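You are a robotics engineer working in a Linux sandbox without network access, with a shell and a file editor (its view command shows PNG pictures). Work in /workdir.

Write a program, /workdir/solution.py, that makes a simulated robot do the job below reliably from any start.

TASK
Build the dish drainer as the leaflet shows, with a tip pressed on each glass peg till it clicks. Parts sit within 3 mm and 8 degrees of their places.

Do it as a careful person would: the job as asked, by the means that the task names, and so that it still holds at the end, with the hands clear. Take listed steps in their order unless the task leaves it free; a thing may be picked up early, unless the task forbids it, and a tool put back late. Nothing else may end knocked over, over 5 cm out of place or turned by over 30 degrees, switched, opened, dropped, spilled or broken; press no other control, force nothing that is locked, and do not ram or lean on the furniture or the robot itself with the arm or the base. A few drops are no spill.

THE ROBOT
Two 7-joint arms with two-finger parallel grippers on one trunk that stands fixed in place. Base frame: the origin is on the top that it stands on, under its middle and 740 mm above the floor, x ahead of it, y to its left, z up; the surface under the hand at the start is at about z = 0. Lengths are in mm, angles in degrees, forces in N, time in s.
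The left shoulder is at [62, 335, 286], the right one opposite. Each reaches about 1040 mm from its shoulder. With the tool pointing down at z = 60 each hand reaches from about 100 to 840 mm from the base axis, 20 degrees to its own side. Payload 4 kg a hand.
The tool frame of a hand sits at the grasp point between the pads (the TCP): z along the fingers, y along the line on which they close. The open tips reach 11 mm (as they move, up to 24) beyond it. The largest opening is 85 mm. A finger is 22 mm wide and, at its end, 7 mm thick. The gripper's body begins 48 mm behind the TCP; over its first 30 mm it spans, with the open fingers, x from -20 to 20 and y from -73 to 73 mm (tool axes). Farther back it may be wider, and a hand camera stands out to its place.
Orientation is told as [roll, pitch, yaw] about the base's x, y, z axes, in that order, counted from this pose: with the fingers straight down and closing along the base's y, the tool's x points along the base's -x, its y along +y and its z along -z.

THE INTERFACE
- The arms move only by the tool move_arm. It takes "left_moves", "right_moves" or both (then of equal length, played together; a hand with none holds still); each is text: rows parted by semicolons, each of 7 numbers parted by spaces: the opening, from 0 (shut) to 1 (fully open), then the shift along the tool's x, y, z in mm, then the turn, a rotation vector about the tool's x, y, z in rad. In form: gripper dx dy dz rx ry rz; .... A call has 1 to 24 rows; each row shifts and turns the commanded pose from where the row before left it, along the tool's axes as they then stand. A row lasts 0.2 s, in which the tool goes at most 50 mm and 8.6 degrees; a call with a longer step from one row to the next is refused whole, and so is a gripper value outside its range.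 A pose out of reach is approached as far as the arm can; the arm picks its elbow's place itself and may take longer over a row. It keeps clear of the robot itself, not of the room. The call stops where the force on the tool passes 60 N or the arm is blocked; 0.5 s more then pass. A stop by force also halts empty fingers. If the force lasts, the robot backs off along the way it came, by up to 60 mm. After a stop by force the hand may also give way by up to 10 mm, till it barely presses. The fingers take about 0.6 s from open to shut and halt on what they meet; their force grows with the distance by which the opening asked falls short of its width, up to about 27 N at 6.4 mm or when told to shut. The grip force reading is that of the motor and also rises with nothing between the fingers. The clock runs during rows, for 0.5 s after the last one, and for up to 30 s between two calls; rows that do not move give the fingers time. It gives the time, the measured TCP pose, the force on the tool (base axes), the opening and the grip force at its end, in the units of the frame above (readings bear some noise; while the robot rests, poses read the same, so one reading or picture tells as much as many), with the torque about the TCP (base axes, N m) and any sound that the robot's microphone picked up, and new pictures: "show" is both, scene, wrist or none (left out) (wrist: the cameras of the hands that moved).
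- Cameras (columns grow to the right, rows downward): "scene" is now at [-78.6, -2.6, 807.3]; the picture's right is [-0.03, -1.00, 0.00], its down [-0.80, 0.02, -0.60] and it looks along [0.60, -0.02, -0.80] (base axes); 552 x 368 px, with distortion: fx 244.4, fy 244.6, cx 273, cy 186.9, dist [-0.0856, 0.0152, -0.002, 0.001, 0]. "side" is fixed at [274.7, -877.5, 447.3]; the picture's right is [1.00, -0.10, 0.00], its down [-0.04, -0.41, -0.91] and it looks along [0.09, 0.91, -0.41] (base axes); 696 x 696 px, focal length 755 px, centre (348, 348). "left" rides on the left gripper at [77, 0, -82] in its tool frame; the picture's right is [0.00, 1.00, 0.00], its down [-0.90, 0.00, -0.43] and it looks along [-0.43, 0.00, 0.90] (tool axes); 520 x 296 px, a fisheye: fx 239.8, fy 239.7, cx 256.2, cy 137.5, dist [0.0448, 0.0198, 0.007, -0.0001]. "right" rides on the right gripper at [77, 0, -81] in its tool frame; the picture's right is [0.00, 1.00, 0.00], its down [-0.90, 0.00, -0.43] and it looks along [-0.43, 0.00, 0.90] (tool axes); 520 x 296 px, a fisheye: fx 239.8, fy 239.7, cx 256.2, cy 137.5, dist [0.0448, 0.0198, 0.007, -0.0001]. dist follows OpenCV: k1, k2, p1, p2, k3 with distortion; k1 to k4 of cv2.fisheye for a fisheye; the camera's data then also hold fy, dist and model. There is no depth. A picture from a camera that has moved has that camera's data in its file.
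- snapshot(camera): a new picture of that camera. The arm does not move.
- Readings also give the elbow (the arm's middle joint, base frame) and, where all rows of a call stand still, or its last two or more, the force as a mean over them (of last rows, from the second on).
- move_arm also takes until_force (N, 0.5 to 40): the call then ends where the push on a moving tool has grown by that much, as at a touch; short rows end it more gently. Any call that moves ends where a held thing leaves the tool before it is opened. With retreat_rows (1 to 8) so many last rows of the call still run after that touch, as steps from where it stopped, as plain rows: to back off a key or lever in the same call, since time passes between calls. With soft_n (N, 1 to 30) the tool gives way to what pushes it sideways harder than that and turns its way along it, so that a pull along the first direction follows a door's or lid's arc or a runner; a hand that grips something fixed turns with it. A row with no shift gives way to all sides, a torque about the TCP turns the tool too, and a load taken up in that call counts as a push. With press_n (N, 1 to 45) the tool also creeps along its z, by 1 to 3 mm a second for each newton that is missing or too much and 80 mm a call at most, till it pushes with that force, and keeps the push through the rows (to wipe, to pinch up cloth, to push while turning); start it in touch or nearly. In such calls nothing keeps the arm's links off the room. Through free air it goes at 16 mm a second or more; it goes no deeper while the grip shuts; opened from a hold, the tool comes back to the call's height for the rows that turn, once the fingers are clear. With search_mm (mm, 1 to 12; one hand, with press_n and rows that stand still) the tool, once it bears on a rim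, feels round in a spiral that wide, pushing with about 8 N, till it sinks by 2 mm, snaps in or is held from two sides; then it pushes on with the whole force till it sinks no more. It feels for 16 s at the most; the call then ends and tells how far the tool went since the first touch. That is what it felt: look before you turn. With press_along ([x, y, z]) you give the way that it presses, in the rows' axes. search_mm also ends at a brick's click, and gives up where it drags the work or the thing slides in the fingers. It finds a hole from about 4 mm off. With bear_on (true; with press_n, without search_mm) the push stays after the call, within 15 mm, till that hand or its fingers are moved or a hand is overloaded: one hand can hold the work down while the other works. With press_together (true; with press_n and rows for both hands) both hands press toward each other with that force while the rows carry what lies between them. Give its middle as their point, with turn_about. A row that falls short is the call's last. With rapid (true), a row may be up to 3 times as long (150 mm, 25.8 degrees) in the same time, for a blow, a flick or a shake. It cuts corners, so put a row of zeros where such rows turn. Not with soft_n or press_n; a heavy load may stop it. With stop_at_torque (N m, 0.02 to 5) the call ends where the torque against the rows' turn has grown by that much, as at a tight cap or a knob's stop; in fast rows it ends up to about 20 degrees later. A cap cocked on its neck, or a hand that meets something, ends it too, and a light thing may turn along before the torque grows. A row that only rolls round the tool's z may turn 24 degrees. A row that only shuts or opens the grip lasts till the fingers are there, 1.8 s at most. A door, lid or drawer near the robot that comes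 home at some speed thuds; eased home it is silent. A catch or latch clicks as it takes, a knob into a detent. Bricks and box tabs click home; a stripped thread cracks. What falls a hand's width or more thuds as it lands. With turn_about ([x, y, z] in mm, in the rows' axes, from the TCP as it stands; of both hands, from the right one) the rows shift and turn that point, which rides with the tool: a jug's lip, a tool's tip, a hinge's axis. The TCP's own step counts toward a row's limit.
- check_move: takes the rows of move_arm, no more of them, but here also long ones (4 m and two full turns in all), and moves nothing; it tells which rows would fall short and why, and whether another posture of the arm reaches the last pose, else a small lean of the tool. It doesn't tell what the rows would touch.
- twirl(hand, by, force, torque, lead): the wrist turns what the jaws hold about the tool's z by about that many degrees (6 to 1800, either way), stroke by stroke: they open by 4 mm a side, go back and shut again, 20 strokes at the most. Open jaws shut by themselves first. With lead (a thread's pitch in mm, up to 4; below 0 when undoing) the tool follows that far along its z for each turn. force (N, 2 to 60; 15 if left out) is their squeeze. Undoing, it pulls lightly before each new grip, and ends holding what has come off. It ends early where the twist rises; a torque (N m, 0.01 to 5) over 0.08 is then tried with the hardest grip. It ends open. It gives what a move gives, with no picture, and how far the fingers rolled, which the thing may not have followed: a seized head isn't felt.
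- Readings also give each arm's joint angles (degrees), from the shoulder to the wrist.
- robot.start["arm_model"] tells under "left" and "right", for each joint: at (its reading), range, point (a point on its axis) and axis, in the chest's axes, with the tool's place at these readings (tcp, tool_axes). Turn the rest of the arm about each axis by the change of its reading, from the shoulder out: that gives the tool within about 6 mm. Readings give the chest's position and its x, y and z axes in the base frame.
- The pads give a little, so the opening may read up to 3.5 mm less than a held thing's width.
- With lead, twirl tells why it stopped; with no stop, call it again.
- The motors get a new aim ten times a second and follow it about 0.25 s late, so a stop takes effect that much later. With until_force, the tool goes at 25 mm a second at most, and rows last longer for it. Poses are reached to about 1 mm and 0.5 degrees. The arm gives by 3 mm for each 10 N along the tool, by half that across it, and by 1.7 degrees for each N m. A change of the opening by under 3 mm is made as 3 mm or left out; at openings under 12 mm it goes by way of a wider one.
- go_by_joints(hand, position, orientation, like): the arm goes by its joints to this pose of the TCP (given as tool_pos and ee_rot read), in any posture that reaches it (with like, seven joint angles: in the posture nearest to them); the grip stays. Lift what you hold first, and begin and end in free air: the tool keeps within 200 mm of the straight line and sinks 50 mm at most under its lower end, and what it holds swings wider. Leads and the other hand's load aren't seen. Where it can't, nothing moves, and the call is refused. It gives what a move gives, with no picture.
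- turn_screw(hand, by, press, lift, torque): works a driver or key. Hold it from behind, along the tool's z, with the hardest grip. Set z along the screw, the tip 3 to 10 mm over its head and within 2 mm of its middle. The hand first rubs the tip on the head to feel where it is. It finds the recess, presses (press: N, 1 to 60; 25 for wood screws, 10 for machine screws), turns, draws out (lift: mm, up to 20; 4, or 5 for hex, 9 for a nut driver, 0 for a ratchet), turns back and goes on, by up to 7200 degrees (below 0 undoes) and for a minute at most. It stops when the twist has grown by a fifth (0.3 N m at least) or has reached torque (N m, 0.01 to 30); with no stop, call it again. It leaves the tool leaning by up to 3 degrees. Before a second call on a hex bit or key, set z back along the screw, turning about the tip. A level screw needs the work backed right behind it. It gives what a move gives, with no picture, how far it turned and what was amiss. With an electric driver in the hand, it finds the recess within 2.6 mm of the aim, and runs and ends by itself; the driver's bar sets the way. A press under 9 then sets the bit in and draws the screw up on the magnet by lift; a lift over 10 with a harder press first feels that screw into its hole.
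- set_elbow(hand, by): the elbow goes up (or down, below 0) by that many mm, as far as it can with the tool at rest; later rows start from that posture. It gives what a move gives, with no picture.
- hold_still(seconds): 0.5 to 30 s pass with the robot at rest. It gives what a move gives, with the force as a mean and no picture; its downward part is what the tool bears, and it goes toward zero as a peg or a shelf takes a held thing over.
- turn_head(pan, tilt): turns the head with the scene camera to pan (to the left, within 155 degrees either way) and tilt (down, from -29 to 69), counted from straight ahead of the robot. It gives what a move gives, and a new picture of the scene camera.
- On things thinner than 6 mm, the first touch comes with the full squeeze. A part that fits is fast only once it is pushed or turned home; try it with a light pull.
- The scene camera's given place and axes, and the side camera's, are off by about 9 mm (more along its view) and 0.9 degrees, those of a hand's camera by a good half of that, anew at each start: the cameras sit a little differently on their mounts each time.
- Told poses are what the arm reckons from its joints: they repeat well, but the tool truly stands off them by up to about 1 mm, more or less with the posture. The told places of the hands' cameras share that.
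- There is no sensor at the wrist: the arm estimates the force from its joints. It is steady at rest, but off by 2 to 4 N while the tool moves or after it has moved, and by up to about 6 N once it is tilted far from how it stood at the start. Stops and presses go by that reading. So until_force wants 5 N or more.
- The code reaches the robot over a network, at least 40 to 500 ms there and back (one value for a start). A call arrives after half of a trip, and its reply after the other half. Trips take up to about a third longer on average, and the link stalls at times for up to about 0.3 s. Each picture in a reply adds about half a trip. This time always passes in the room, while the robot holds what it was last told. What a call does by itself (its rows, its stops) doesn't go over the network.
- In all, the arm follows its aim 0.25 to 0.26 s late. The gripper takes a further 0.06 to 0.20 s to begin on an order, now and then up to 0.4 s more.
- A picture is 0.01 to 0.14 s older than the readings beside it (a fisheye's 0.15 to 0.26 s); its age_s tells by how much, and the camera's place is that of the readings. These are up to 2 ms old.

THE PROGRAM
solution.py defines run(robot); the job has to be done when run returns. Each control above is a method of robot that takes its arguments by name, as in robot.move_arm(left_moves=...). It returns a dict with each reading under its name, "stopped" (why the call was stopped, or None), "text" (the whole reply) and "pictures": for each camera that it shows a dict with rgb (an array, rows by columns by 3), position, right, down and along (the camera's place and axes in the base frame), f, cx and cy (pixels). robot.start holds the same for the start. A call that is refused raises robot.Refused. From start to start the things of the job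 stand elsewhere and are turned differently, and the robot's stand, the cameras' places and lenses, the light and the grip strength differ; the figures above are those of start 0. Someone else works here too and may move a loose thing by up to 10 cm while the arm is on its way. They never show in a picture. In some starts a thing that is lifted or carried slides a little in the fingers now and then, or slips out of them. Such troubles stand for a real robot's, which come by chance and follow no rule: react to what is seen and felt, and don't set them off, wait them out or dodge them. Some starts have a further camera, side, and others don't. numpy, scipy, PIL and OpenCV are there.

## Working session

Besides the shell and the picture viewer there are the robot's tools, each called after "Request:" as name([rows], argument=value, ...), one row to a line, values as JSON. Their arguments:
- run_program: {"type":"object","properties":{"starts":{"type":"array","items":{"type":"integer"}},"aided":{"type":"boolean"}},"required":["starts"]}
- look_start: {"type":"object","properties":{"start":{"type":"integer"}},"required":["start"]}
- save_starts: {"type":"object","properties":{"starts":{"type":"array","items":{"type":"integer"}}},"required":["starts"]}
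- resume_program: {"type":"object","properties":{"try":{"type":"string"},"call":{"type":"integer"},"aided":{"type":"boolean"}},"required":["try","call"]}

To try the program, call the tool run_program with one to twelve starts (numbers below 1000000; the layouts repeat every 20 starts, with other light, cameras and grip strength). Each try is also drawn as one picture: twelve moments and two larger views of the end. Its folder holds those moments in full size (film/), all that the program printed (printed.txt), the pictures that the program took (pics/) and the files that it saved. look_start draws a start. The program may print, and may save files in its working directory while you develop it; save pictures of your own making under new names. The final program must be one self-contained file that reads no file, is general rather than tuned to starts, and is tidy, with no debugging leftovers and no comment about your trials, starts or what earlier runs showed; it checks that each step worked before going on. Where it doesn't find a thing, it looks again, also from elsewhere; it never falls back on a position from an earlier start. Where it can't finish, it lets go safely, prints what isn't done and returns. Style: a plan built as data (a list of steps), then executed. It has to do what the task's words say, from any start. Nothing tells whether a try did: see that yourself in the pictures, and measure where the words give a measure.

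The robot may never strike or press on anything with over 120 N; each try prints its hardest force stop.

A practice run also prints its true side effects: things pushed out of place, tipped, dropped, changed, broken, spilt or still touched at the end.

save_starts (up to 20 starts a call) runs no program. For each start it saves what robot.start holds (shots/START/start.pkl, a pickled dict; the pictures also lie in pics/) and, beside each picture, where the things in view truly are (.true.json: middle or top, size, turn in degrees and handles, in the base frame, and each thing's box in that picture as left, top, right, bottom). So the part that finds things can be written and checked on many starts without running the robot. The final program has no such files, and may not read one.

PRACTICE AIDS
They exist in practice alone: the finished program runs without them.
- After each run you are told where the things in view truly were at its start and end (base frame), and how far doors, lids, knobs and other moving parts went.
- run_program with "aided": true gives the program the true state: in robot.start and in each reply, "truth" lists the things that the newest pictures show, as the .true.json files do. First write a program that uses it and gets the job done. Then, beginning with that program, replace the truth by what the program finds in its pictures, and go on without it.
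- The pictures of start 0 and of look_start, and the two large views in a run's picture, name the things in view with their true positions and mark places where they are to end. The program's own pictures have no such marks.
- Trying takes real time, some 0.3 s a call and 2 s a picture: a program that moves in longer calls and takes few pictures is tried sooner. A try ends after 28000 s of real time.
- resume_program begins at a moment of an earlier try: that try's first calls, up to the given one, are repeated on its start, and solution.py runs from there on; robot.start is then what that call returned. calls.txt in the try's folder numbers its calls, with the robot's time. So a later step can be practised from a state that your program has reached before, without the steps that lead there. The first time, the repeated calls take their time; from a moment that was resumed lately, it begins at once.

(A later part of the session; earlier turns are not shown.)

View /workdir/v/side0.png

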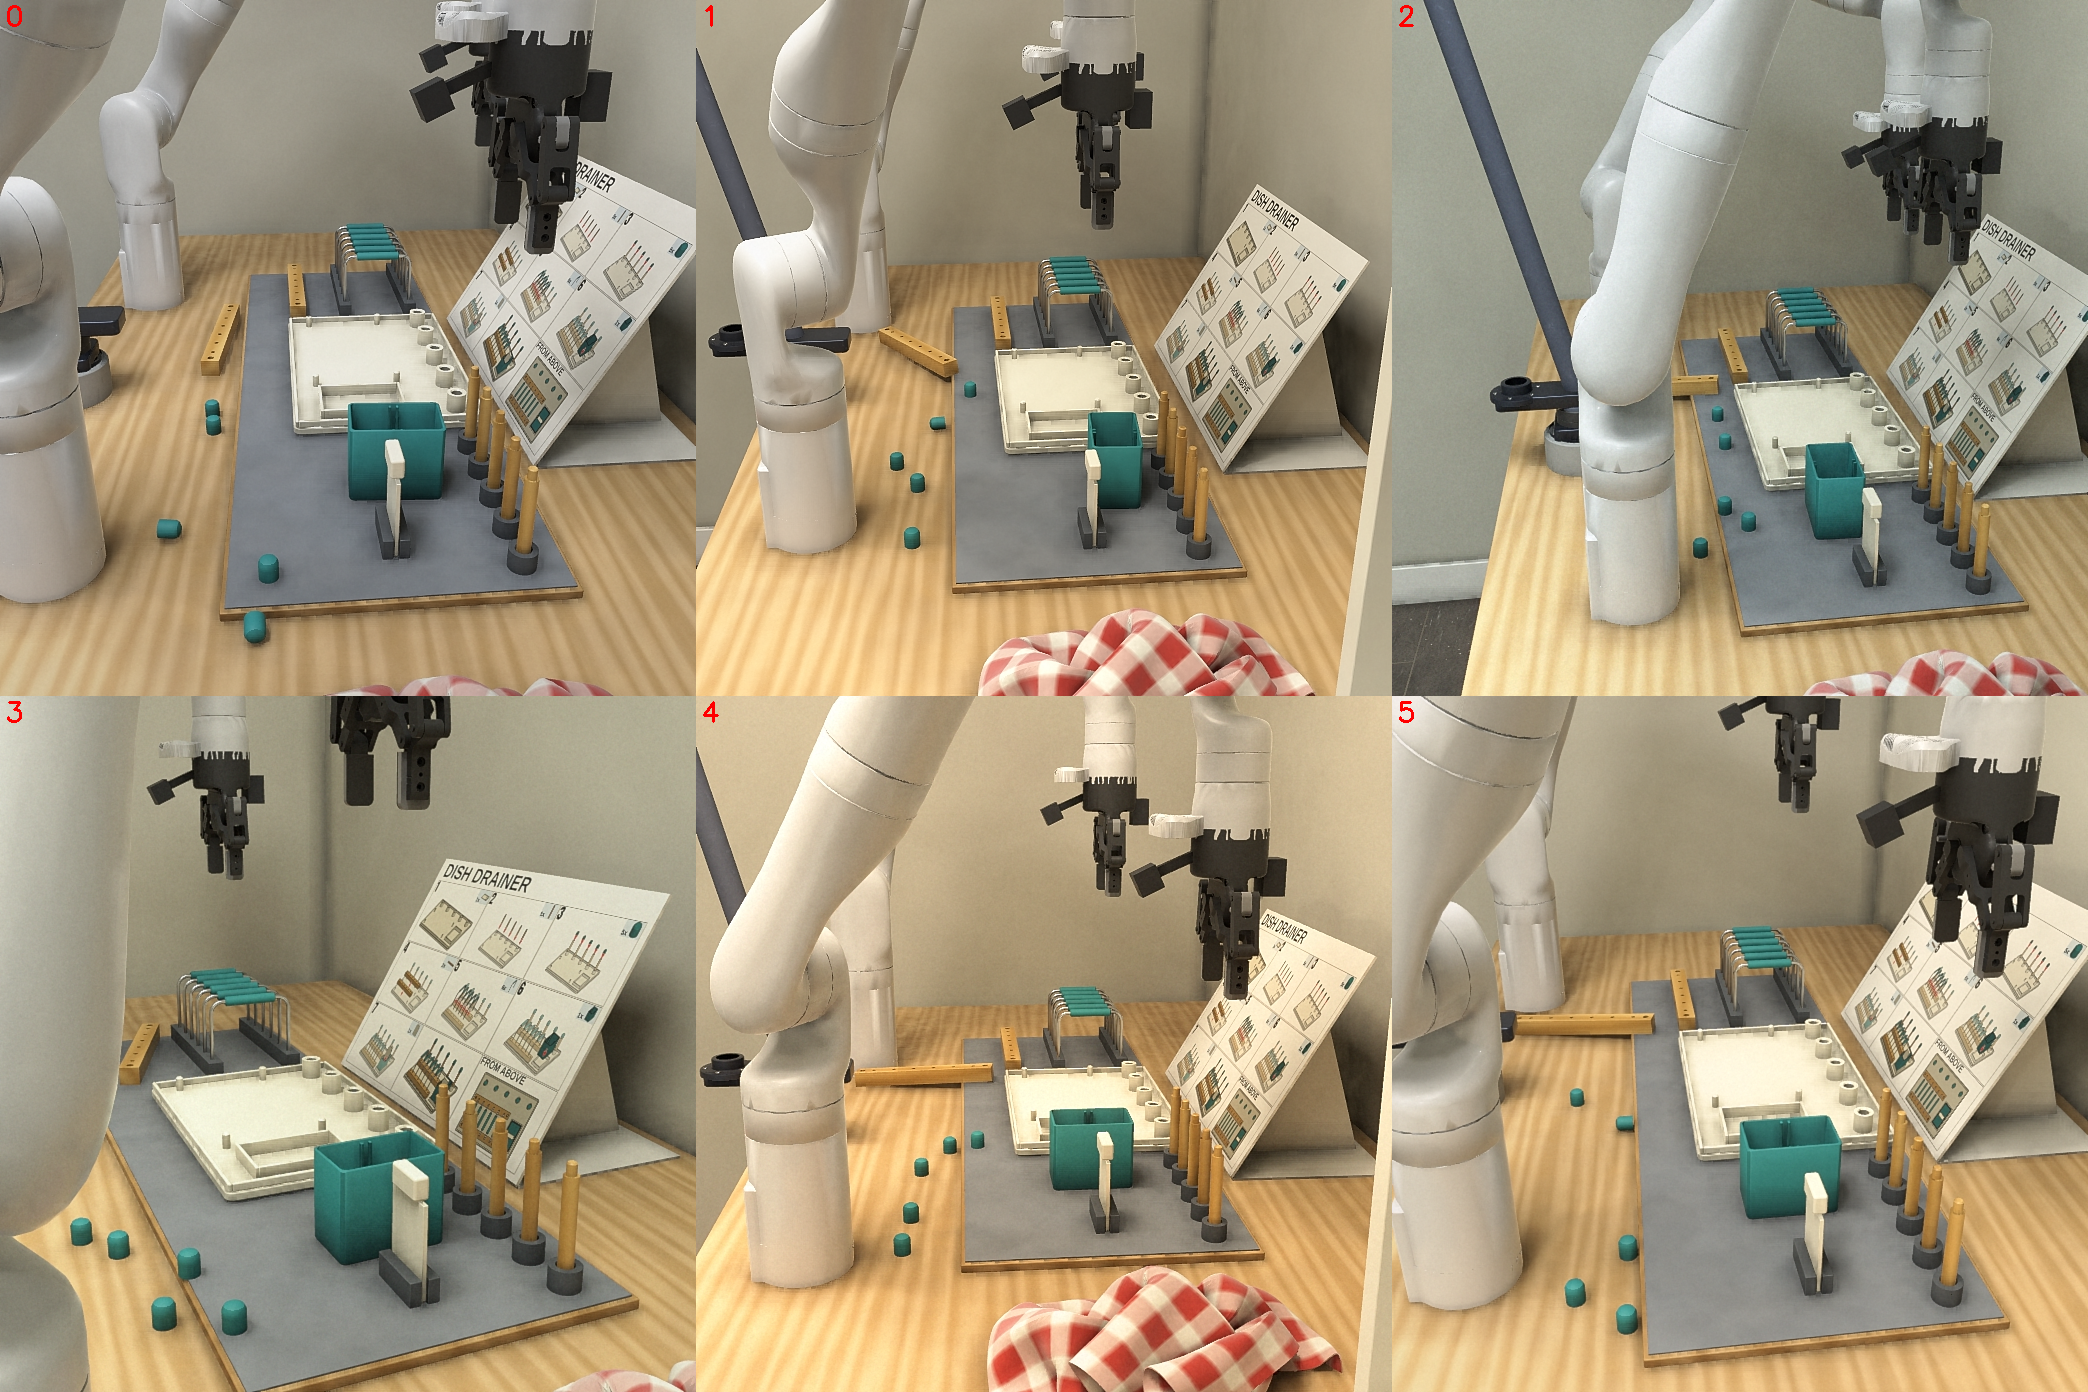

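View /workdir/v/side1.png

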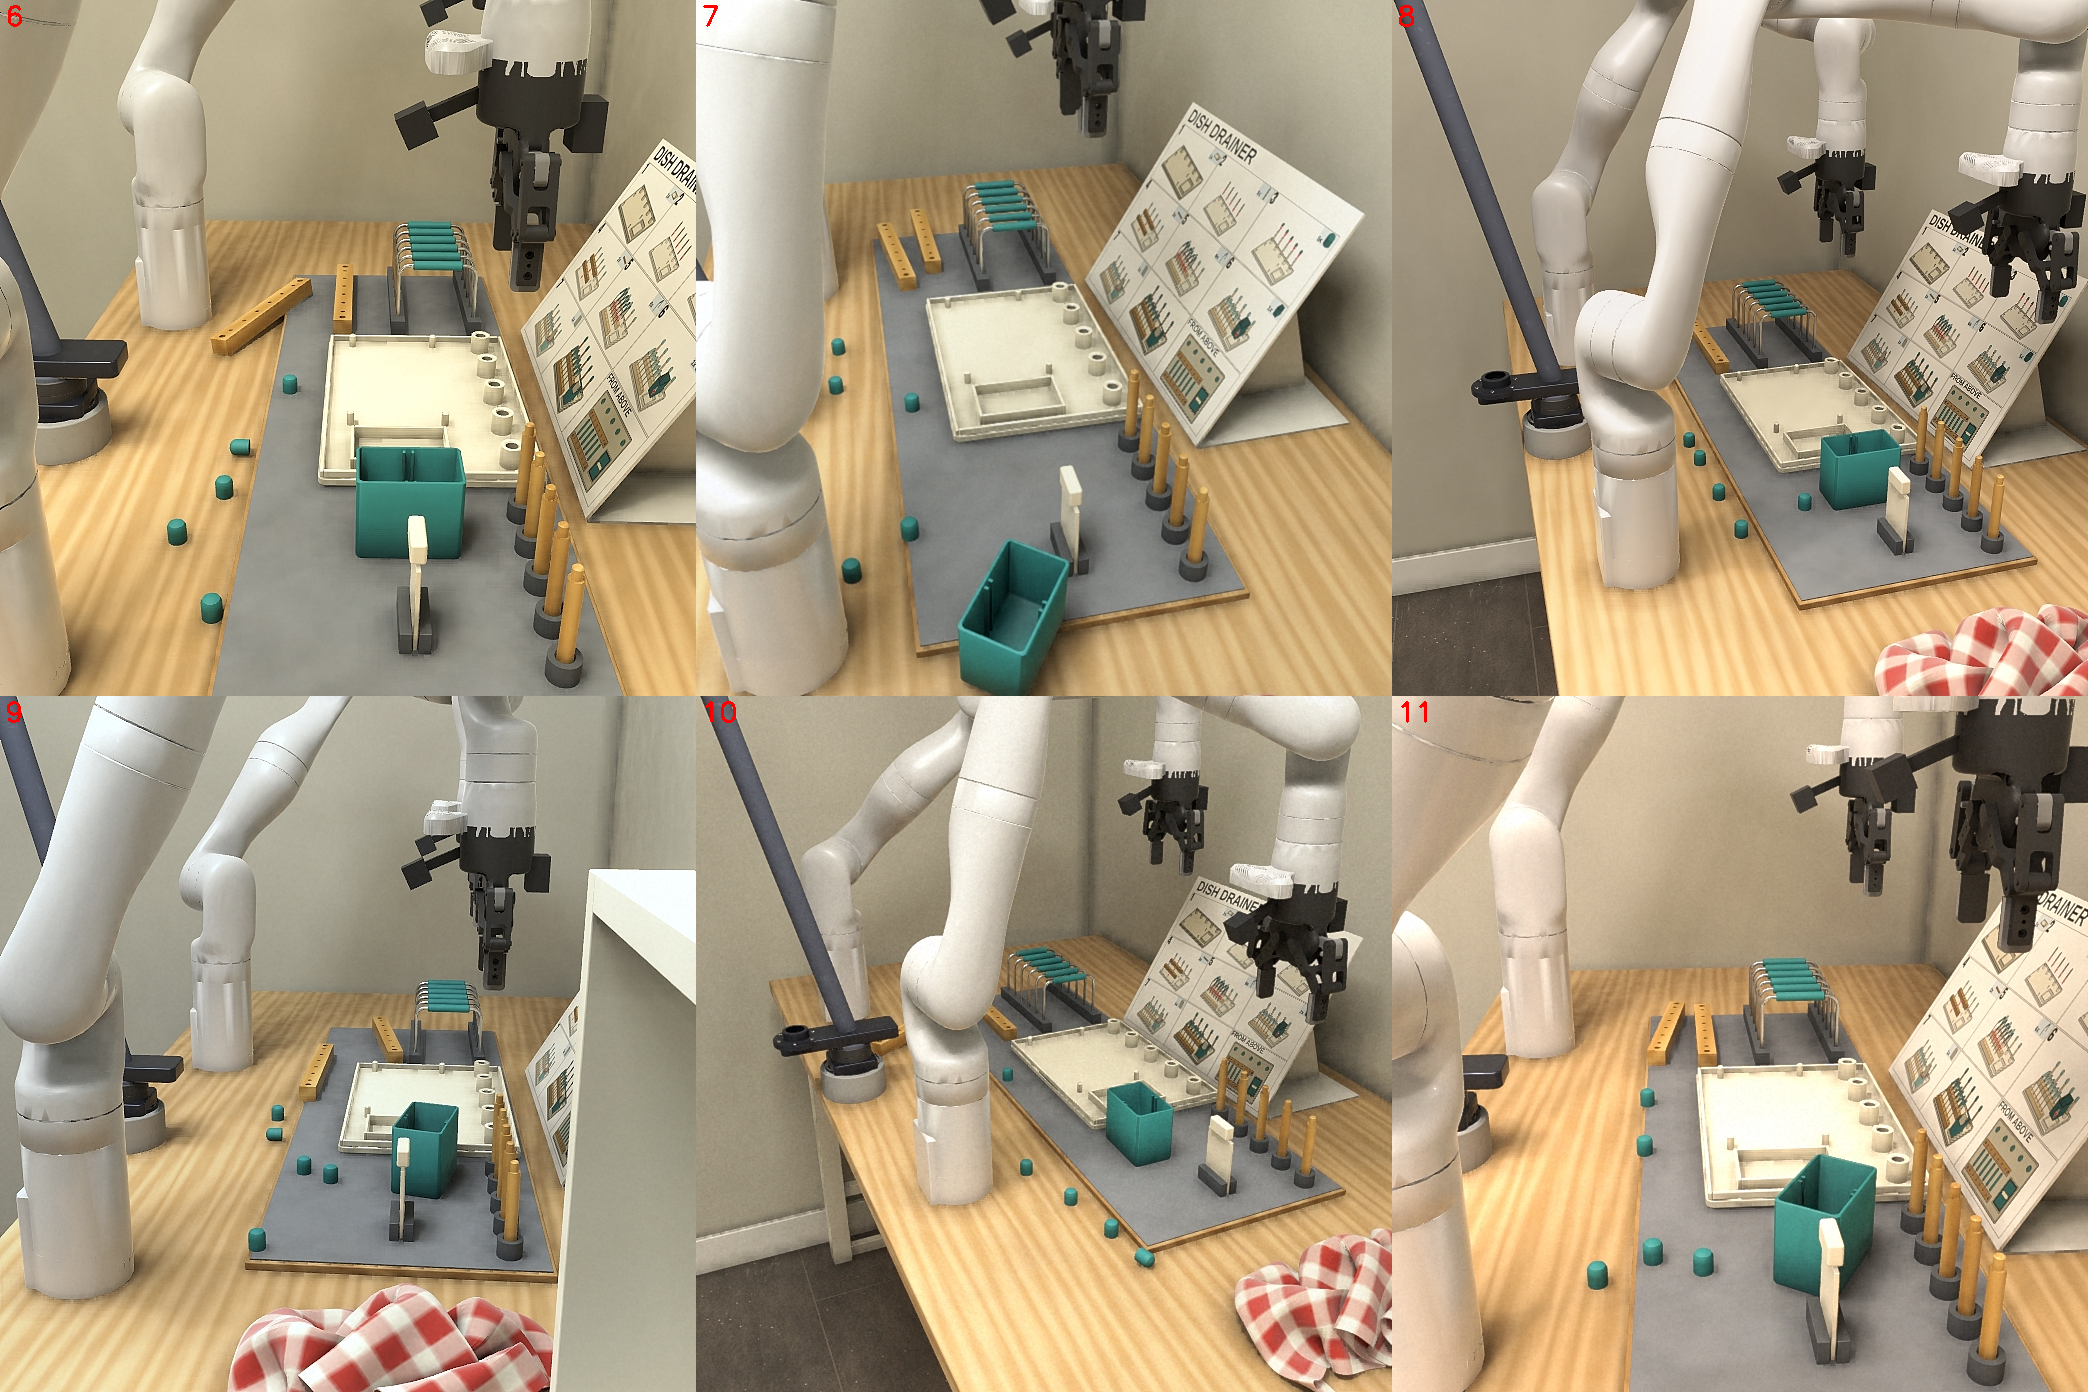

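View /workdir/v/side2.png

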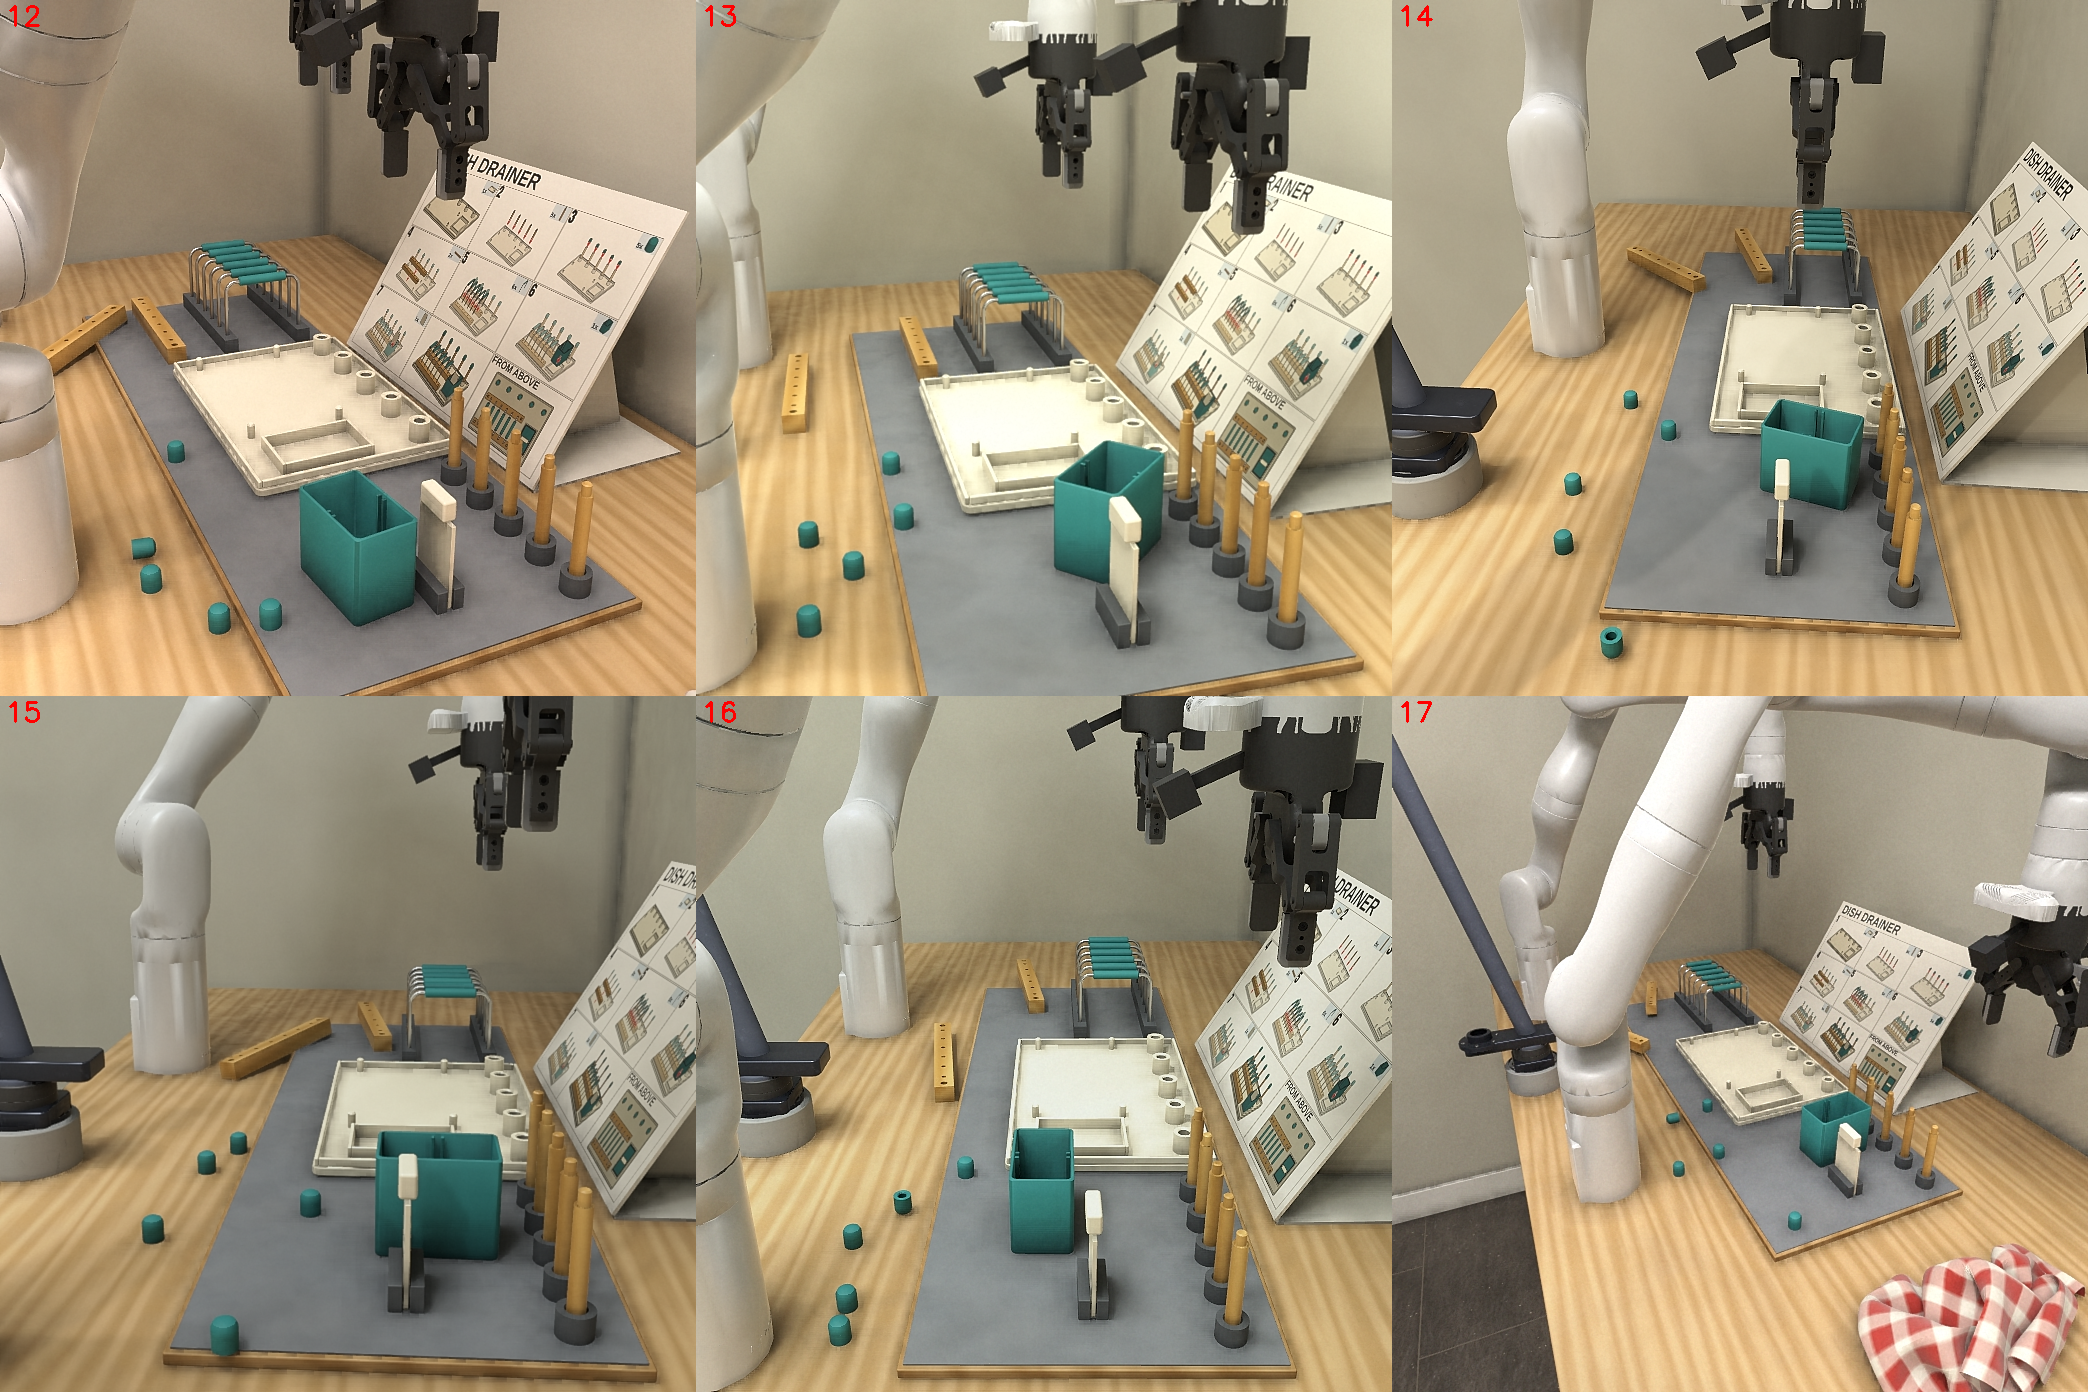

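```bash
cd /workdir; cat > tr.py <<'E'
import json,glob
for s in range(20):
    T={}
    for f in glob.glob(f'shots/{s}/pics/*.true.json'):
        for t in json.load(open(f))['things']:
            T[(t['name'],tuple(t['centre']))]=t
    out=[]
    h=sorted([t for t in T.values() if t['name']=='plate hoop'],key=lambda t:t['centre'][1])
    p=sorted([t for t in T.values() if t['name']=='glass peg'],key=lambda t:t['centre'][1])
    f=lambda t:f"{t['name'].split()[-1]}{[int(x) for x in t['centre']]}y{t['yaw']:.0f}t{t['tilt']}"
    print(s,len(h),f(h[0]),len(p),f(p[-1]),' '.join(f(t) for t in T.values() if t['name'] not in('plate hoop','glass peg')))
E
python3 tr.py
```

```text
0 6 hoop[415, 222, 60]y-90t2 5 peg[463, -190, 60]y-90t0 rail[180, 143, 11]y85t0 rail[292, 308, 22]y-90t0 pot[372, -249, 50]y-94t0 divider[358, -335, 58]y-90t0 tip[239, -427, 8]y2t90
1 6 hoop[415, 171, 60]y-90t2 5 peg[463, -240, 60]y-90t0 rail[156, 157, 17]y-59t5 rail[292, 258, 22]y-90t0 pot[396, -291, 50]y-5t0 divider[358, -385, 58]y-90t0 tip[237, -10, 21]y53t0
2 6 hoop[365, 222, 60]y-90t2 5 peg[413, -190, 60]y-90t0 rail[100, 199, 18]y-12t4 rail[242, 308, 22]y-90t0 pot[295, -221, 50]y177t0 divider[308, -335, 58]y-90t0 tip[192, -14, 21]y66t0
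3 6 hoop[415, 471, 60]y-90t2 5 peg[463, 60, 60]y-90t0 rail[153, 609, 11]y-76t0 rail[296, 571, 22]y-109t0 pot[369, -9, 50]y92t0 divider[358, -85, 58]y-90t0 tip[227, -86, 21]y-97t0
4 6 hoop[415, 271, 60]y-90t2 5 peg[463, -140, 60]y-90t0 rail[153, 235, 18]y171t4 rail[292, 358, 22]y-90t0 pot[358, -175, 50]y-90t0 divider[358, -285, 58]y-90t0 tip[157, -240, 10]y-157t0
5 6 hoop[415, 171, 60]y-90t2 5 peg[463, -240, 60]y-90t0 rail[141, 185, 18]y166t4 rail[292, 258, 22]y-90t0 pot[358, -275, 50]y-90t0 divider[358, -385, 58]y-90t0 tip[199, -97, 8]y-90t90
6 6 hoop[415, 271, 60]y-90t2 5 peg[463, -140, 60]y-90t0 rail[185, 303, 18]y-117t7 rail[292, 358, 22]y-90t0 pot[358, -175, 50]y-90t0 divider[358, -285, 58]y-90t0 tip[235, 96, 21]y-32t0
7 6 hoop[365, 272, 60]y-90t2 5 peg[413, -140, 60]y-90t0 rail[196, 384, 22]y-84t0 rail[247, 433, 22]y-89t0 pot[240, -378, 47]y-35t9 divider[308, -285, 58]y-90t0 tip[104, 143, 10]y-47t0
8 6 hoop[415, 172, 60]y-90t2 5 peg[463, -240, 60]y-90t0 rail[143, 153, 17]y-140t4 rail[292, 258, 22]y-90t0 pot[358, -275, 50]y-90t0 divider[358, -385, 58]y-90t0 tip[183, -59, 10]y176t0
9 6 hoop[415, 322, 60]y-90t2 5 peg[463, -90, 60]y-90t0 rail[220, 241, 22]y89t0 rail[317, 419, 22]y100t0 pot[381, -115, 50]y166t0 divider[358, -235, 58]y-90t0 tip[218, -285, 21]y-68t0
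10 6 hoop[415, 72, 60]y-90t2 5 peg[463, -340, 60]y-90t0 rail[156, 170, 18]y-149t4 rail[292, 158, 22]y-90t0 pot[312, -362, 50]y179t0 divider[358, -485, 58]y-90t0 tip[229, -89, 21]y129t0
11 6 hoop[415, 222, 60]y-90t2 5 peg[463, -190, 60]y-90t0 rail[240, 324, 22]y82t0 rail[292, 308, 22]y-90t0 pot[372, -240, 50]y148t0 divider[358, -335, 58]y-90t0 tip[216, 96, 21]y-9t0
12 6 hoop[415, 72, 60]y-90t2 5 peg[463, -340, 60]y-90t0 rail[182, 155, 19]y46t6 rail[292, 158, 22]y-90t0 pot[305, -452, 50]y7t0 divider[358, -485, 58]y-90t0 tip[158, -372, 10]y-169t0
13 6 hoop[415, 172, 60]y-90t2 5 peg[463, -240, 60]y-90t0 rail[137, 161, 11]y88t0 rail[292, 258, 22]y-90t0 pot[380, -287, 50]y-45t0 divider[358, -385, 58]y-90t0 tip[142, -320, 10]y95t0
14 6 hoop[415, 471, 60]y-90t2 5 peg[463, 60, 60]y-90t0 rail[154, 579, 17]y-50t5 rail[299, 643, 22]y104t0 pot[387, 18, 50]y72t0 divider[358, -85, 58]y-90t0 tip[174, 172, 10]y117t0
15 6 hoop[415, 322, 60]y-90t2 5 peg[463, -90, 60]y-90t0 rail[193, 360, 19]y-119t8 rail[315, 478, 22]y99t0 pot[381, -161, 50]y-91t0 divider[358, -235, 58]y-90t0 tip[175, -14, 10]y125t0
16 6 hoop[415, 272, 60]y-90t2 5 peg[463, -140, 60]y-90t0 rail[177, 187, 11]y98t0 rail[287, 462, 22]y-82t0 pot[317, -185, 50]y-1t0 divider[358, -285, 58]y-90t0 tip[179, -150, 10]y-153t180
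17 6 hoop[415, 71, 60]y-90t2 5 peg[463, -340, 60]y-90t0 rail[172, 118, 17]y114t7 rail[304, 277, 22]y-107t6 pot[387, -409, 50]y96t0 divider[358, -485, 58]y-90t0 tip[158, -354, 10]y-76t0
18 6 hoop[415, 472, 60]y-90t2 5 peg[463, 60, 60]y-90t0 rail[169, 576, 17]y-67t7 rail[292, 558, 22]y-90t0 pot[291, 9, 50]y57t0 divider[358, -85, 58]y-90t0 tip[218, 192, 21]y-4t0
19 6 hoop[415, 321, 60]y-90t2 5 peg[463, -90, 60]y-90t0 rail[167, 405, 11]y-89t0 rail[292, 408, 22]y-90t0 pot[389, -147, 50]y180t0 divider[358, -235, 58]y-90t0 tip[252, 209, 21]y-164t0
```

```bash
cd /workdir; mkdir -p exp; cat > exp/lib0.py <<'E'
import numpy as np, pickle, os, time
from scipy.spatial.transform import Rotation as Rot
R0=np.diag([-1.,1,-1])
def ori(roll=0,pitch=0,yaw=0):
    return Rot.from_euler('xyz',[roll,pitch,yaw],degrees=True).as_matrix()@R0
class Bot:
    def __init__(s,robot):
        s.r=robot; s.last=robot.start; s.g={h:min(1,robot.start[h+'_gripper_width']/85) for h in('left','right')}; s.shots=[]
    def pose(s,h):
        return np.array(s.last[h+'_tool_pos'],float),ori(*s.last[h+'_ee_rot'])
    def rows(s,h,p1,R1,g,step=45,rstep=8,start=None):
        p0,Ra=start or s.pose(h)
        rv=Rot.from_matrix(Ra.T@R1).as_rotvec()
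        n=max(1,int(np.ceil(max(np.linalg.norm(p1-p0)/step,np.degrees(np.linalg.norm(rv))/rstep))))
        out=[];R=Ra
        for i in range(n):
            d=R.T@(p1-p0)/n
            out.append(' '.join('%.4f'%v for v in [g,*d,*(rv/n)]))
            R=R@Rot.from_rotvec(rv/n).as_matrix()
        return out
    def go(s,h,p,R=None,g=None,step=45,rstep=8,say=True,**kw):
        if g is not None: s.g[h]=g
        if R is None: R=s.pose(h)[1]
        rows=s.rows(h,np.array(p,float),R,s.g[h],step,rstep)
        for i in range(0,len(rows),24):
            s.last=s.r.move_arm(**{h+'_moves':'; '.join(rows[i:i+24])},**kw)
            if s.last['stopped']: break
        if say: s.say(h,'go %s'%np.round(p,1))
        return s.last
    def still(s,h,n=1,g=None,**kw):
        if g is not None: s.g[h]=g
        s.last=s.r.move_arm(**{h+'_moves':'; '.join(['%.4f 0 0 0 0 0 0'%s.g[h]]*n)},**kw)
        s.say(h,'still')
        return s.last
    def say(s,h,t=''):
        L=s.last
        print(t,'t',L['time'],L[h+'_tool_pos'],L[h+'_ee_rot'],'F',L[h+'_contact_force'],'w',L[h+'_gripper_width'],L[h+'_grip_force'],'J',L[h+'_joint angles'],L['stopped'] or '',{k:v for k,v in L.items() if 'sound' in k or 'hear' in k} or '')
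    def snap(s,cam,tag=''):
        r=s.r.snapshot(camera=cam)
        p=dict(r['pictures'][cam]); p['cam']=cam; p['tag']=tag
        for h in('left','right'): p[h+'_pose']=s.pose(h); p[h+'_w']=s.last[h+'_gripper_width']
        p['truth']=r.get('truth')
        s.shots.append(p); s.reply=r
        return p
    def save(s,name='shots.pkl'):
        pickle.dump(s.shots,open(name,'wb'))
E
cat > exp/e1.py <<'E'
def run(robot):
    print(os.getcwd(), os.listdir('.'), os.path.exists('/workdir/exp'))
    print(robot.start.get('truth'))
    b=Bot(robot)
    b.go('left',[400,330,330],ori())
    print(b.last['text']); print(list(b.last))
    b.go('right',[430,0,330],ori())
    b.go('right',[470,0,230],ori(0,-30,0))
    b.snap('right','leaf'); print(b.reply['text'], list(b.reply))
    for y in (90,0,-90):
        for x,z in ((540,240),(500,170),(465,110)):
            b.go('right',[x,y,z],ori(0,-30,0)); b.snap('right','leaf')
    b.go('right',[400,0,200],ori()); b.snap('right','tray')
    b.go('right',[400,0,120],ori()); b.snap('right','tray')
    b.save()
E
cat exp/lib0.py exp/e1.py > solution.py
python3 - <<'E'
import pickle,cv2,numpy as np
d=pickle.load(open('shots/0/start.pkl','rb'))
s=d['pictures']['side']; l=d['pictures']['scene']
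def ray(c,u,v):
    if 'dist' in c:
        K=np.array([[c['f'],0,c['cx']],[0,c['fy'],c['cy']],[0,0,1]]); x,y=cv2.undistortPoints(np.array([[[u,v]]],float),K,c['dist']).ravel()
    else: x,y=(u-c['cx'])/c['f'],(v-c['cy'])/c['f']
    r=c['right']*x+c['down']*y+c['along']; return c['position'],r/np.linalg.norm(r)
def tri(rs):
    A=sum(np.eye(3)-np.outer(r,r) for o,r in rs); b=sum((np.eye(3)-np.outer(r,r))@o for o,r in rs); return np.linalg.solve(A,b)
o,r=ray(s,535,468); print(o-r*o[2]/r[2])
o,r=ray(s,447,320); print(o-r*o[2]/r[2])
print(tri([ray(s,578,155),ray(l,209,110)]))
E
```

```text
[ 539.62597181 -214.32829891    0.        ]
[536.77443086 211.36282104   0.        ]
[716.94718581 217.35214717 248.17093102]
```

Request:
run_program(starts=[0], aided=true)

```text
start 0: the program ran to its end; ended at 24 s after 26 calls; force stops 0; side effects: none; picture: runs/003_start0/film.png
truly, at the start (base frame, mm): bamboo rail middle [180.0, 143.0, 11.0], turned 85.0 degrees; bamboo rail middle [292.0, 308.0, 22.0], turned -90.0 degrees; plate hoop middle [415.0, 392.0, 60.0], turned -90.0 degrees; plate hoop middle [415.0, 358.0, 60.0], turned -90.0 degrees; plate hoop middle [415.0, 324.0, 60.0], turned -90.0 degrees; plate hoop middle [415.0, 290.0, 60.0], turned -90.0 degrees; plate hoop middle [415.0, 256.0, 60.0], turned -90.0 degrees; plate hoop middle [415.0, 222.0, 60.0], turned -90.0 degrees; glass peg middle [463.0, -190.0, 60.0], turned -90.0 degrees; glass peg middle [463.0, -237.0, 60.0], turned -90.0 degrees; glass peg middle [463.0, -284.0, 60.0], turned -90.0 degrees; glass peg middle [463.0, -331.0, 60.0], turned -90.0 degrees; glass peg middle [463.0, -378.0, 60.0], turned -90.0 degrees; cutlery pot middle [372.0, -249.0, 50.0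], turned -94.0 degrees; pot divider middle [358.0, -335.0, 58.0], turned -90.0 degrees; peg tip middle [239.0, -427.0, 8.0], turned 2.0 degrees
truly, at the end (base frame, mm): bamboo rail middle [180.0, 143.0, 11.0], turned 85.0 degrees; bamboo rail middle [292.0, 308.0, 22.0], turned -90.0 degrees; plate hoop middle [415.0, 392.0, 60.0], turned -90.0 degrees; plate hoop middle [415.0, 358.0, 60.0], turned -90.0 degrees; plate hoop middle [415.0, 324.0, 60.0], turned -90.0 degrees; plate hoop middle [415.0, 290.0, 60.0], turned -90.0 degrees; plate hoop middle [415.0, 256.0, 60.0], turned -90.0 degrees; plate hoop middle [415.0, 222.0, 60.0], turned -90.0 degrees; glass peg middle [463.0, -190.0, 60.0], turned -90.0 degrees; glass peg middle [463.0, -237.0, 60.0], turned -90.0 degrees; glass peg middle [463.0, -284.0, 60.0], turned -90.0 degrees; glass peg middle [463.0, -331.0, 60.0], turned -90.0 degrees; glass peg middle [463.0, -378.0, 60.0], turned -90.0 degrees; cutlery pot middle [372.0, -249.0, 50.0], turned -94.0 degrees; pot divider middle [358.0, -335.0, 58.0], turned -90.0 degrees; peg tip middle [239.0, -427.0, 8.0], turned 2.0 degrees
of: [0.0, -350.0]
chest position: [-0.1, 0.0, 285.7]
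chest axes: [[1.0, 0.0, 0.0], [0.0, 1.0, 0.0], [0.0, 0.0, 1.0]]
head pan, tilt: [-1.8, 53.3]
['stopped', 'text', 'time', 'left_tool_pos', 'left_ee_rot', 'left_contact_force', 'left_ft_torque', 'left_gripper_width', 'left_grip_force', 'left_joint angles', 'left_elbow', 'right_tool_pos', 'right_ee_rot', 'right_contact_force', 'right_ft_torque', 'right_gripper_width', 'right_grip_force', 'right_joint angles', 'right_elbow', "left joints allow a turn about the tool's z of", 'chest position', 'chest axes', 'head pan, tilt', 'truth', 'pictures']
go [430   0 330] t 4.9 [429.4, 0.3, 330.6] [-0.2, 0.1, 0.0] F [0.4, -3.3, 1.3] w 85.3 0.1 J [11.3, 37.7, -62.8, 67.3, 33.0, 92.9, 113.4]  
go [470   0 230] t 6.5 [470.6, 0.0, 230.2] [0.3, -30.2, -0.3] F [-1.1, -0.9, 1.7] w 85.3 0.0 J [19.3, 30.1, -48.1, 101.3, 60.8, 57.8, 84.5]  
taken ['stopped', 'text', 'taken', 'truth', 'pictures']
go [540  90 240] t 8.0 [540.2, 89.4, 239.1] [-0.2, -29.7, 0.2] F [-0.9, -1.9, 1.6] w 85.3 0.0 J [28.5, 42.7, -44.9, 76.5, 61.2, 67.5, 94.9]  
go [500  90 170] t 9.6 [500.0, 91.1, 170.3] [-0.1, -30.2, 0.1] F [-0.1, -1.9, 1.6] w 85.3 0.1 J [32.3, 44.1, -41.0, 87.8, 66.7, 60.4, 80.9]  
go [465  90 110] t 11.0 [464.2, 89.4, 110.2] [-0.1, -30.3, 0.1] F [-0.2, 0.2, 0.6] w 85.3 0.1 J [36.1, 47.2, -38.4, 95.4, 73.5, 56.5, 67.9]  
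go [540   0 240] t 12.7 [541.0, -1.0, 239.6] [0.6, -29.8, -0.2] F [-0.7, 0.8, 2.3] w 85.3 0.0 J [15.8, 34.4, -46.3, 91.7, 59.5, 57.8, 95.6]  
go [500   0 170] t 14.1 [499.7, 1.1, 169.7] [-0.1, -30.0, 0.0] F [-0.5, -0.7, 0.5] w 85.3 0.1 J [21.3, 36.9, -42.5, 102.4, 68.7, 52.4, 79.1]  
go [465   0 110] t 15.6 [464.9, -0.3, 110.0] [-0.1, -30.0, 0.0] F [-2.0, 0.4, 2.8] w 85.3 0.1 J [27.2, 40.3, -37.8, 110.2, 78.1, 48.4, 63.4]  
go [540 -90 240] t 17.5 [540.9, -90.7, 239.8] [0.0, -29.9, 0.0] F [-1.9, -0.7, 1.7] w 85.3 0.1 J [2.1, 27.7, -48.7, 102.4, 57.9, 49.7, 100.6]  
go [500 -90 170] t 18.9 [499.6, -90.1, 169.6] [-0.1, -30.0, 0.0] F [-1.6, -0.5, 2.9] w 85.3 0.0 J [9.8, 29.6, -41.8, 114.4, 70.4, 42.4, 81.0]  
go [465 -90 110] t 20.3 [464.6, -89.7, 109.5] [-0.1, -29.9, 0.0] F [0.2, -0.8, 3.3] w 85.3 0.1 J [17.6, 34.1, -36.0, 122.7, 86.1, 39.9, 59.3]  
go [400   0 200] t 22.4 [400.3, 0.0, 200.7] [0.3, -0.4, 0.0] F [0.9, -1.7, 0.7] w 85.3 0.0 J [8.3, 42.9, -63.7, 89.3, 39.9, 72.6, 102.0]  
go [400   0 120] t 23.7 [399.1, 0.2, 119.6] [-0.3, 0.3, 0.0] F [1.8, -2.0, 0.9] w 85.3 0.0 J [11.0, 48.8, -58.1, 94.9, 45.5, 63.5, 97.6]
```

```bash
cd /workdir; ls -R runs/003_start0 | head -70; head -c 5000 runs/003_start0/printed.txt | cut -c1-1500; cat runs/003_start0/calls.txt | cut -c1-200 | head
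```

```text
runs/003_start0:
calls.txt
film
film.png
pics
printed.txt
shots.pkl
solution.py

runs/003_start0/film:
00_0s.png
01_0s.png
02_6s.png
03_6s.png
04_13s.png
05_13s.png
06_19s.png
07_19s.png
08_24s.png
09_24s.png
10_24s.png
11_24s.png

runs/003_start0/pics:
000_left.json
000_left.png
000_right.json
000_right.png
000_scene.json
000_scene.png
000_side.json
000_side.png
005_right.json
005_right.png
007_right.json
007_right.png
009_right.json
009_right.png
011_right.json
011_right.png
014_right.json
014_right.png
016_right.json
016_right.png
018_right.json
018_right.png
020_right.json
020_right.png
023_right.json
023_right.png
025_right.json
025_right.png
027_right.json
027_right.png
029_right.json
029_right.png
/workdir/runs/003_start0 ['.link', 'solution.py', 'printed.txt', 'pics'] True
[{'name': 'bamboo rail', 'centre': [180.0, 143.0, 11.0], 'size': [212.0, 24.0, 22.0], 'yaw': 85.0, 'tilt': 0, 'foot_top_z': [0.0, 22.0]}, {'name': 'bamboo rail', 'centre': [292.0, 308.0, 22.0], 'size': [212.0, 24.0, 22.0], 'yaw': -90.0, 'tilt': 0, 'foot_top_z': [11.0, 33.0]}, {'name': 'plate hoop', 'centre': [415.0, 392.0, 60.0], 'size': [12.0, 106.0, 98.0], 'yaw': -90.0, 'tilt': 2, 'foot_top_z': [11.0, 109.0]}, {'name': 'plate hoop', 'centre': [415.0, 358.0, 60.0], 'size': [12.0, 106.0, 98.0], 'yaw': -90.0, 'tilt': 2, 'foot_top_z': [11.0, 109.0]}, {'name': 'plate hoop', 'centre': [415.0, 324.0, 60.0], 'size': [12.0, 106.0, 98.0], 'yaw': -90.0, 'tilt': 2, 'foot_top_z': [11.0, 109.0]}, {'name': 'plate hoop', 'centre': [415.0, 290.0, 60.0], 'size': [12.0, 106.0, 98.0], 'yaw': -90.0, 'tilt': 2, 'foot_top_z': [11.0, 109.0]}, {'name': 'plate hoop', 'centre': [415.0, 256.0, 60.0], 'size': [12.0, 106.0, 98.0], 'yaw': -90.0, 'tilt': 2, 'foot_top_z': [11.0, 109.0]}, {'name': 'plate hoop', 'centre':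 [415.0, 222.0, 60.0], 'size': [12.0, 106.0, 98.0], 'yaw': -90.0, 'tilt': 2, 'foot_top_z': [11.0, 109.0]}, {'name': 'glass peg', 'centre': [463.0, -190.0, 60.0], 'size': [12.0, 12.0, 98.0], 'yaw': -90.0, 'tilt': 0, 'foot_top_z': [11.0, 109.0]}, {'name': 'glass peg', 'centre': [463.0, -237.0, 60.0], 'size': [12.0, 12.0, 98.0], 'yaw': -90.0, 'tilt': 0, 'foot_top_z': [11.0, 109.0]}, {'name': 'glass peg', 'centre': [463.0, -284.0, 60.0], 'size': [12.0, 12.0, 98.0], 'yaw': -90.0, 'tilt': 0, 'foot
go [400 330 330] t 2.8 [400.5, 330.8, 330.1] [0.0, 0.0, 0.0] F [2.2, -0.4, 0.9] w 85.3 0.1 J [-35.4, 6.9, -39.4, 96.6, 4.4, 78.1, 175.4]  
time: 2.8
left_tool_pos: [400.5, 330.8, 330.1]
left_ee_rot: [0.0, 0.0, 0.0]
left_contact_force: [2.2, -0.4, 0.9]
left_ft_torque: [0.2, 0.18, -0.07]
left_gripper_width: 85.3
left_grip_force: 0.1
left_joint angles: [-35.4, 6.9, -39.4, 96.6, 4.4, 78.1, 175.4]
left_elbow: [94.0, 362.8, 704.2]
right_tool_pos: [468.4, -275.9, 280.6]
right_ee_rot: [0.0, 0.0, 0.0]
right_contact_force: [-0.3, 0.0, 0.4]
right_ft_torque: [-0.05, 0.04, -0.02]
right_gripper_width: 85.3
right_grip_force: 0.1
right_joint angles: [-38.1, 33.5, -74.4, 91.4, 32.7, 80.2, 140.4]
right_elbow: [232.9, -478.1, 639.9]
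left joints allow a turn about the tool's z of: [0.0, -350.0]
chest position: [-0.1, 0.0, 285.7]
chest axes: [[1.0, 0.0, 0.0], [0.0, 1.0, 0.0], [0.0, 0.0, 1.0]]
head pan, tilt: [-1.8, 53.3]
['stopped', 'text', 'time', 'left_tool_pos', 'left_ee_rot', 'left_contact_force', 'left_ft_torque', 'left_gripper_width', 'left_grip_force', 'left_joint angles', 'left_elbow', 'right_tool_pos', 'right_ee_rot', 'right_contact_force', 'right_ft_torque', 'right_gripper_width', 'right_grip_force', 'right_joint angles', 'right_elbow', "left joints allow a turn about the tool's z of", 'chest position', 'chest axes', 'head pan, tilt', 'truth', 'pictures']
go [430   0 330] t 4.9 [429.4, 0.3, 330.6] [-0.2, 0.1, 0.0] F [0.4, -3.3, 1.3] w 85.3 0.1 J [11.3, 37.7, -62.8, 67.3, 33.0, 92.9, 113.4]  
go [470   0 230] t 6.5 [470.6, 0.0, 230.2] [0.3, -30.2, -0.3] F [-1.1, -0.9, 1.7] w 85.3 0.0 J [19.3, 30.1, -48.1, 101.3, 60.8, 57.8, 84.5]  
taken ['stopped', 'text', 'taken', 'truth', 'pictures']
go [540  90 240] t 8.0 [540.2, 89.4, 239.1] [-0.2, -29.7, 0.2] F [-0.9, -1.9, 1.6] w 85.3 0.0 J [28.5, 42.7, -44.9, 76.5, 61.2, 67.5, 94.9]  
go [500  90 170] t 9.6 [500.0, 91.1, 170.3] [-0.1, -30.2, 0.1] F [-0.1, -1.9, 1.6] w 85.3 0.1 J [32.3, 44.1, -41.0, 87.8, 66.7, 60.4, 80.9]  
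go [465  90 110] t 11.0 [464.2, 89.4, 110.2] [-0.1, -30.3, 0.1] F [-0.2, 0.2, 0.6] w 85.3 0.1 J [36.1, 47.2, -38.4, 95.4, 73.5, 56.5, 67.9]  
go [540   0 240] t 12.7 [541.0, -1.0, 239.6] [0.6, -29.8, -0.2] F [-0.7, 0.8, 2.3] w 85.3 0.0 J [15.8, 34.4, -46.3, 91.7, 59.5, 57.8, 95.6]  
go [500   0 170] t 14.1 [499.7, 1.1, 169.7] [-0.1, -30.0, 0.0] F [-0.5, -0.7, 0.5] w 85.3 0.1 J [21.3, 36.9, -42.5, 102.4, 68.7, 52.4, 79.1]  
go [465   0 110] t 15.6 [464.9, -0.3, 110.0] [-0.1, -30.0, 0.0] F [-2.0, 0.4, 2.8] w 85.3 0.1 J [27.2, 40.3, -37.8, 110.2, 78.1, 48.4, 63.4]  
go [540 -90 240] t 17.5 [540.9, -90.7, 239.8] [0.0, -29.9, 0.0] F [-1.9, -0.7, 1.7] w 85.3 0.1 J [2.1, 27.7, -48.7, 102.4, 57.9, 49.7, 100.6]  
go [500
1 2.8 s move_arm
2 4.9 s move_arm
3 6.5 s move_arm
4 6.7 s snapshot
5 8.0 s move_arm
6 8.2 s snapshot
7 9.6 s move_arm
8 9.8 s snapshot
9 11.0 s move_arm
10 11.1 s snapshot
```

```bash
cd /workdir; cat > show.py <<'E'
import sys,pickle,cv2,numpy as np
# show.py run idx-list cols scale
S=pickle.load(open(sys.argv[1]+'/shots.pkl','rb'))
idx=eval(sys.argv[2]); cols=int(sys.argv[3]); sc=float(sys.argv[4])
ims=[]
for i in idx:
    im=S[i]['rgb'][:,:,::-1]
    if S[i]['cam'] in('left','right') and len(sys.argv)<6: im=im[::-1,::-1]
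    im=cv2.resize(np.ascontiguousarray(im),None,fx=sc,fy=sc,interpolation=cv2.INTER_CUBIC)
    cv2.putText(im,f"{i} {S[i].get('tag','')}",(5,18),0,0.6,(0,0,255),2); ims.append(im)
H=max(i.shape[0] for i in ims);W=max(i.shape[1] for i in ims)
ims=[np.pad(i,((0,H-i.shape[0]),(0,W-i.shape[1]),(0,0))) for i in ims]
while len(ims)%cols: ims.append(ims[0]*0)
cv2.imwrite('v/m.png',np.vstack([np.hstack(ims[i:i+cols]) for i in range(0,len(ims),cols)]))
E
python3 show.py runs/003_start0 "[1,7,2,8,3,9]" 2 1.9
```

```text
(no output)
```

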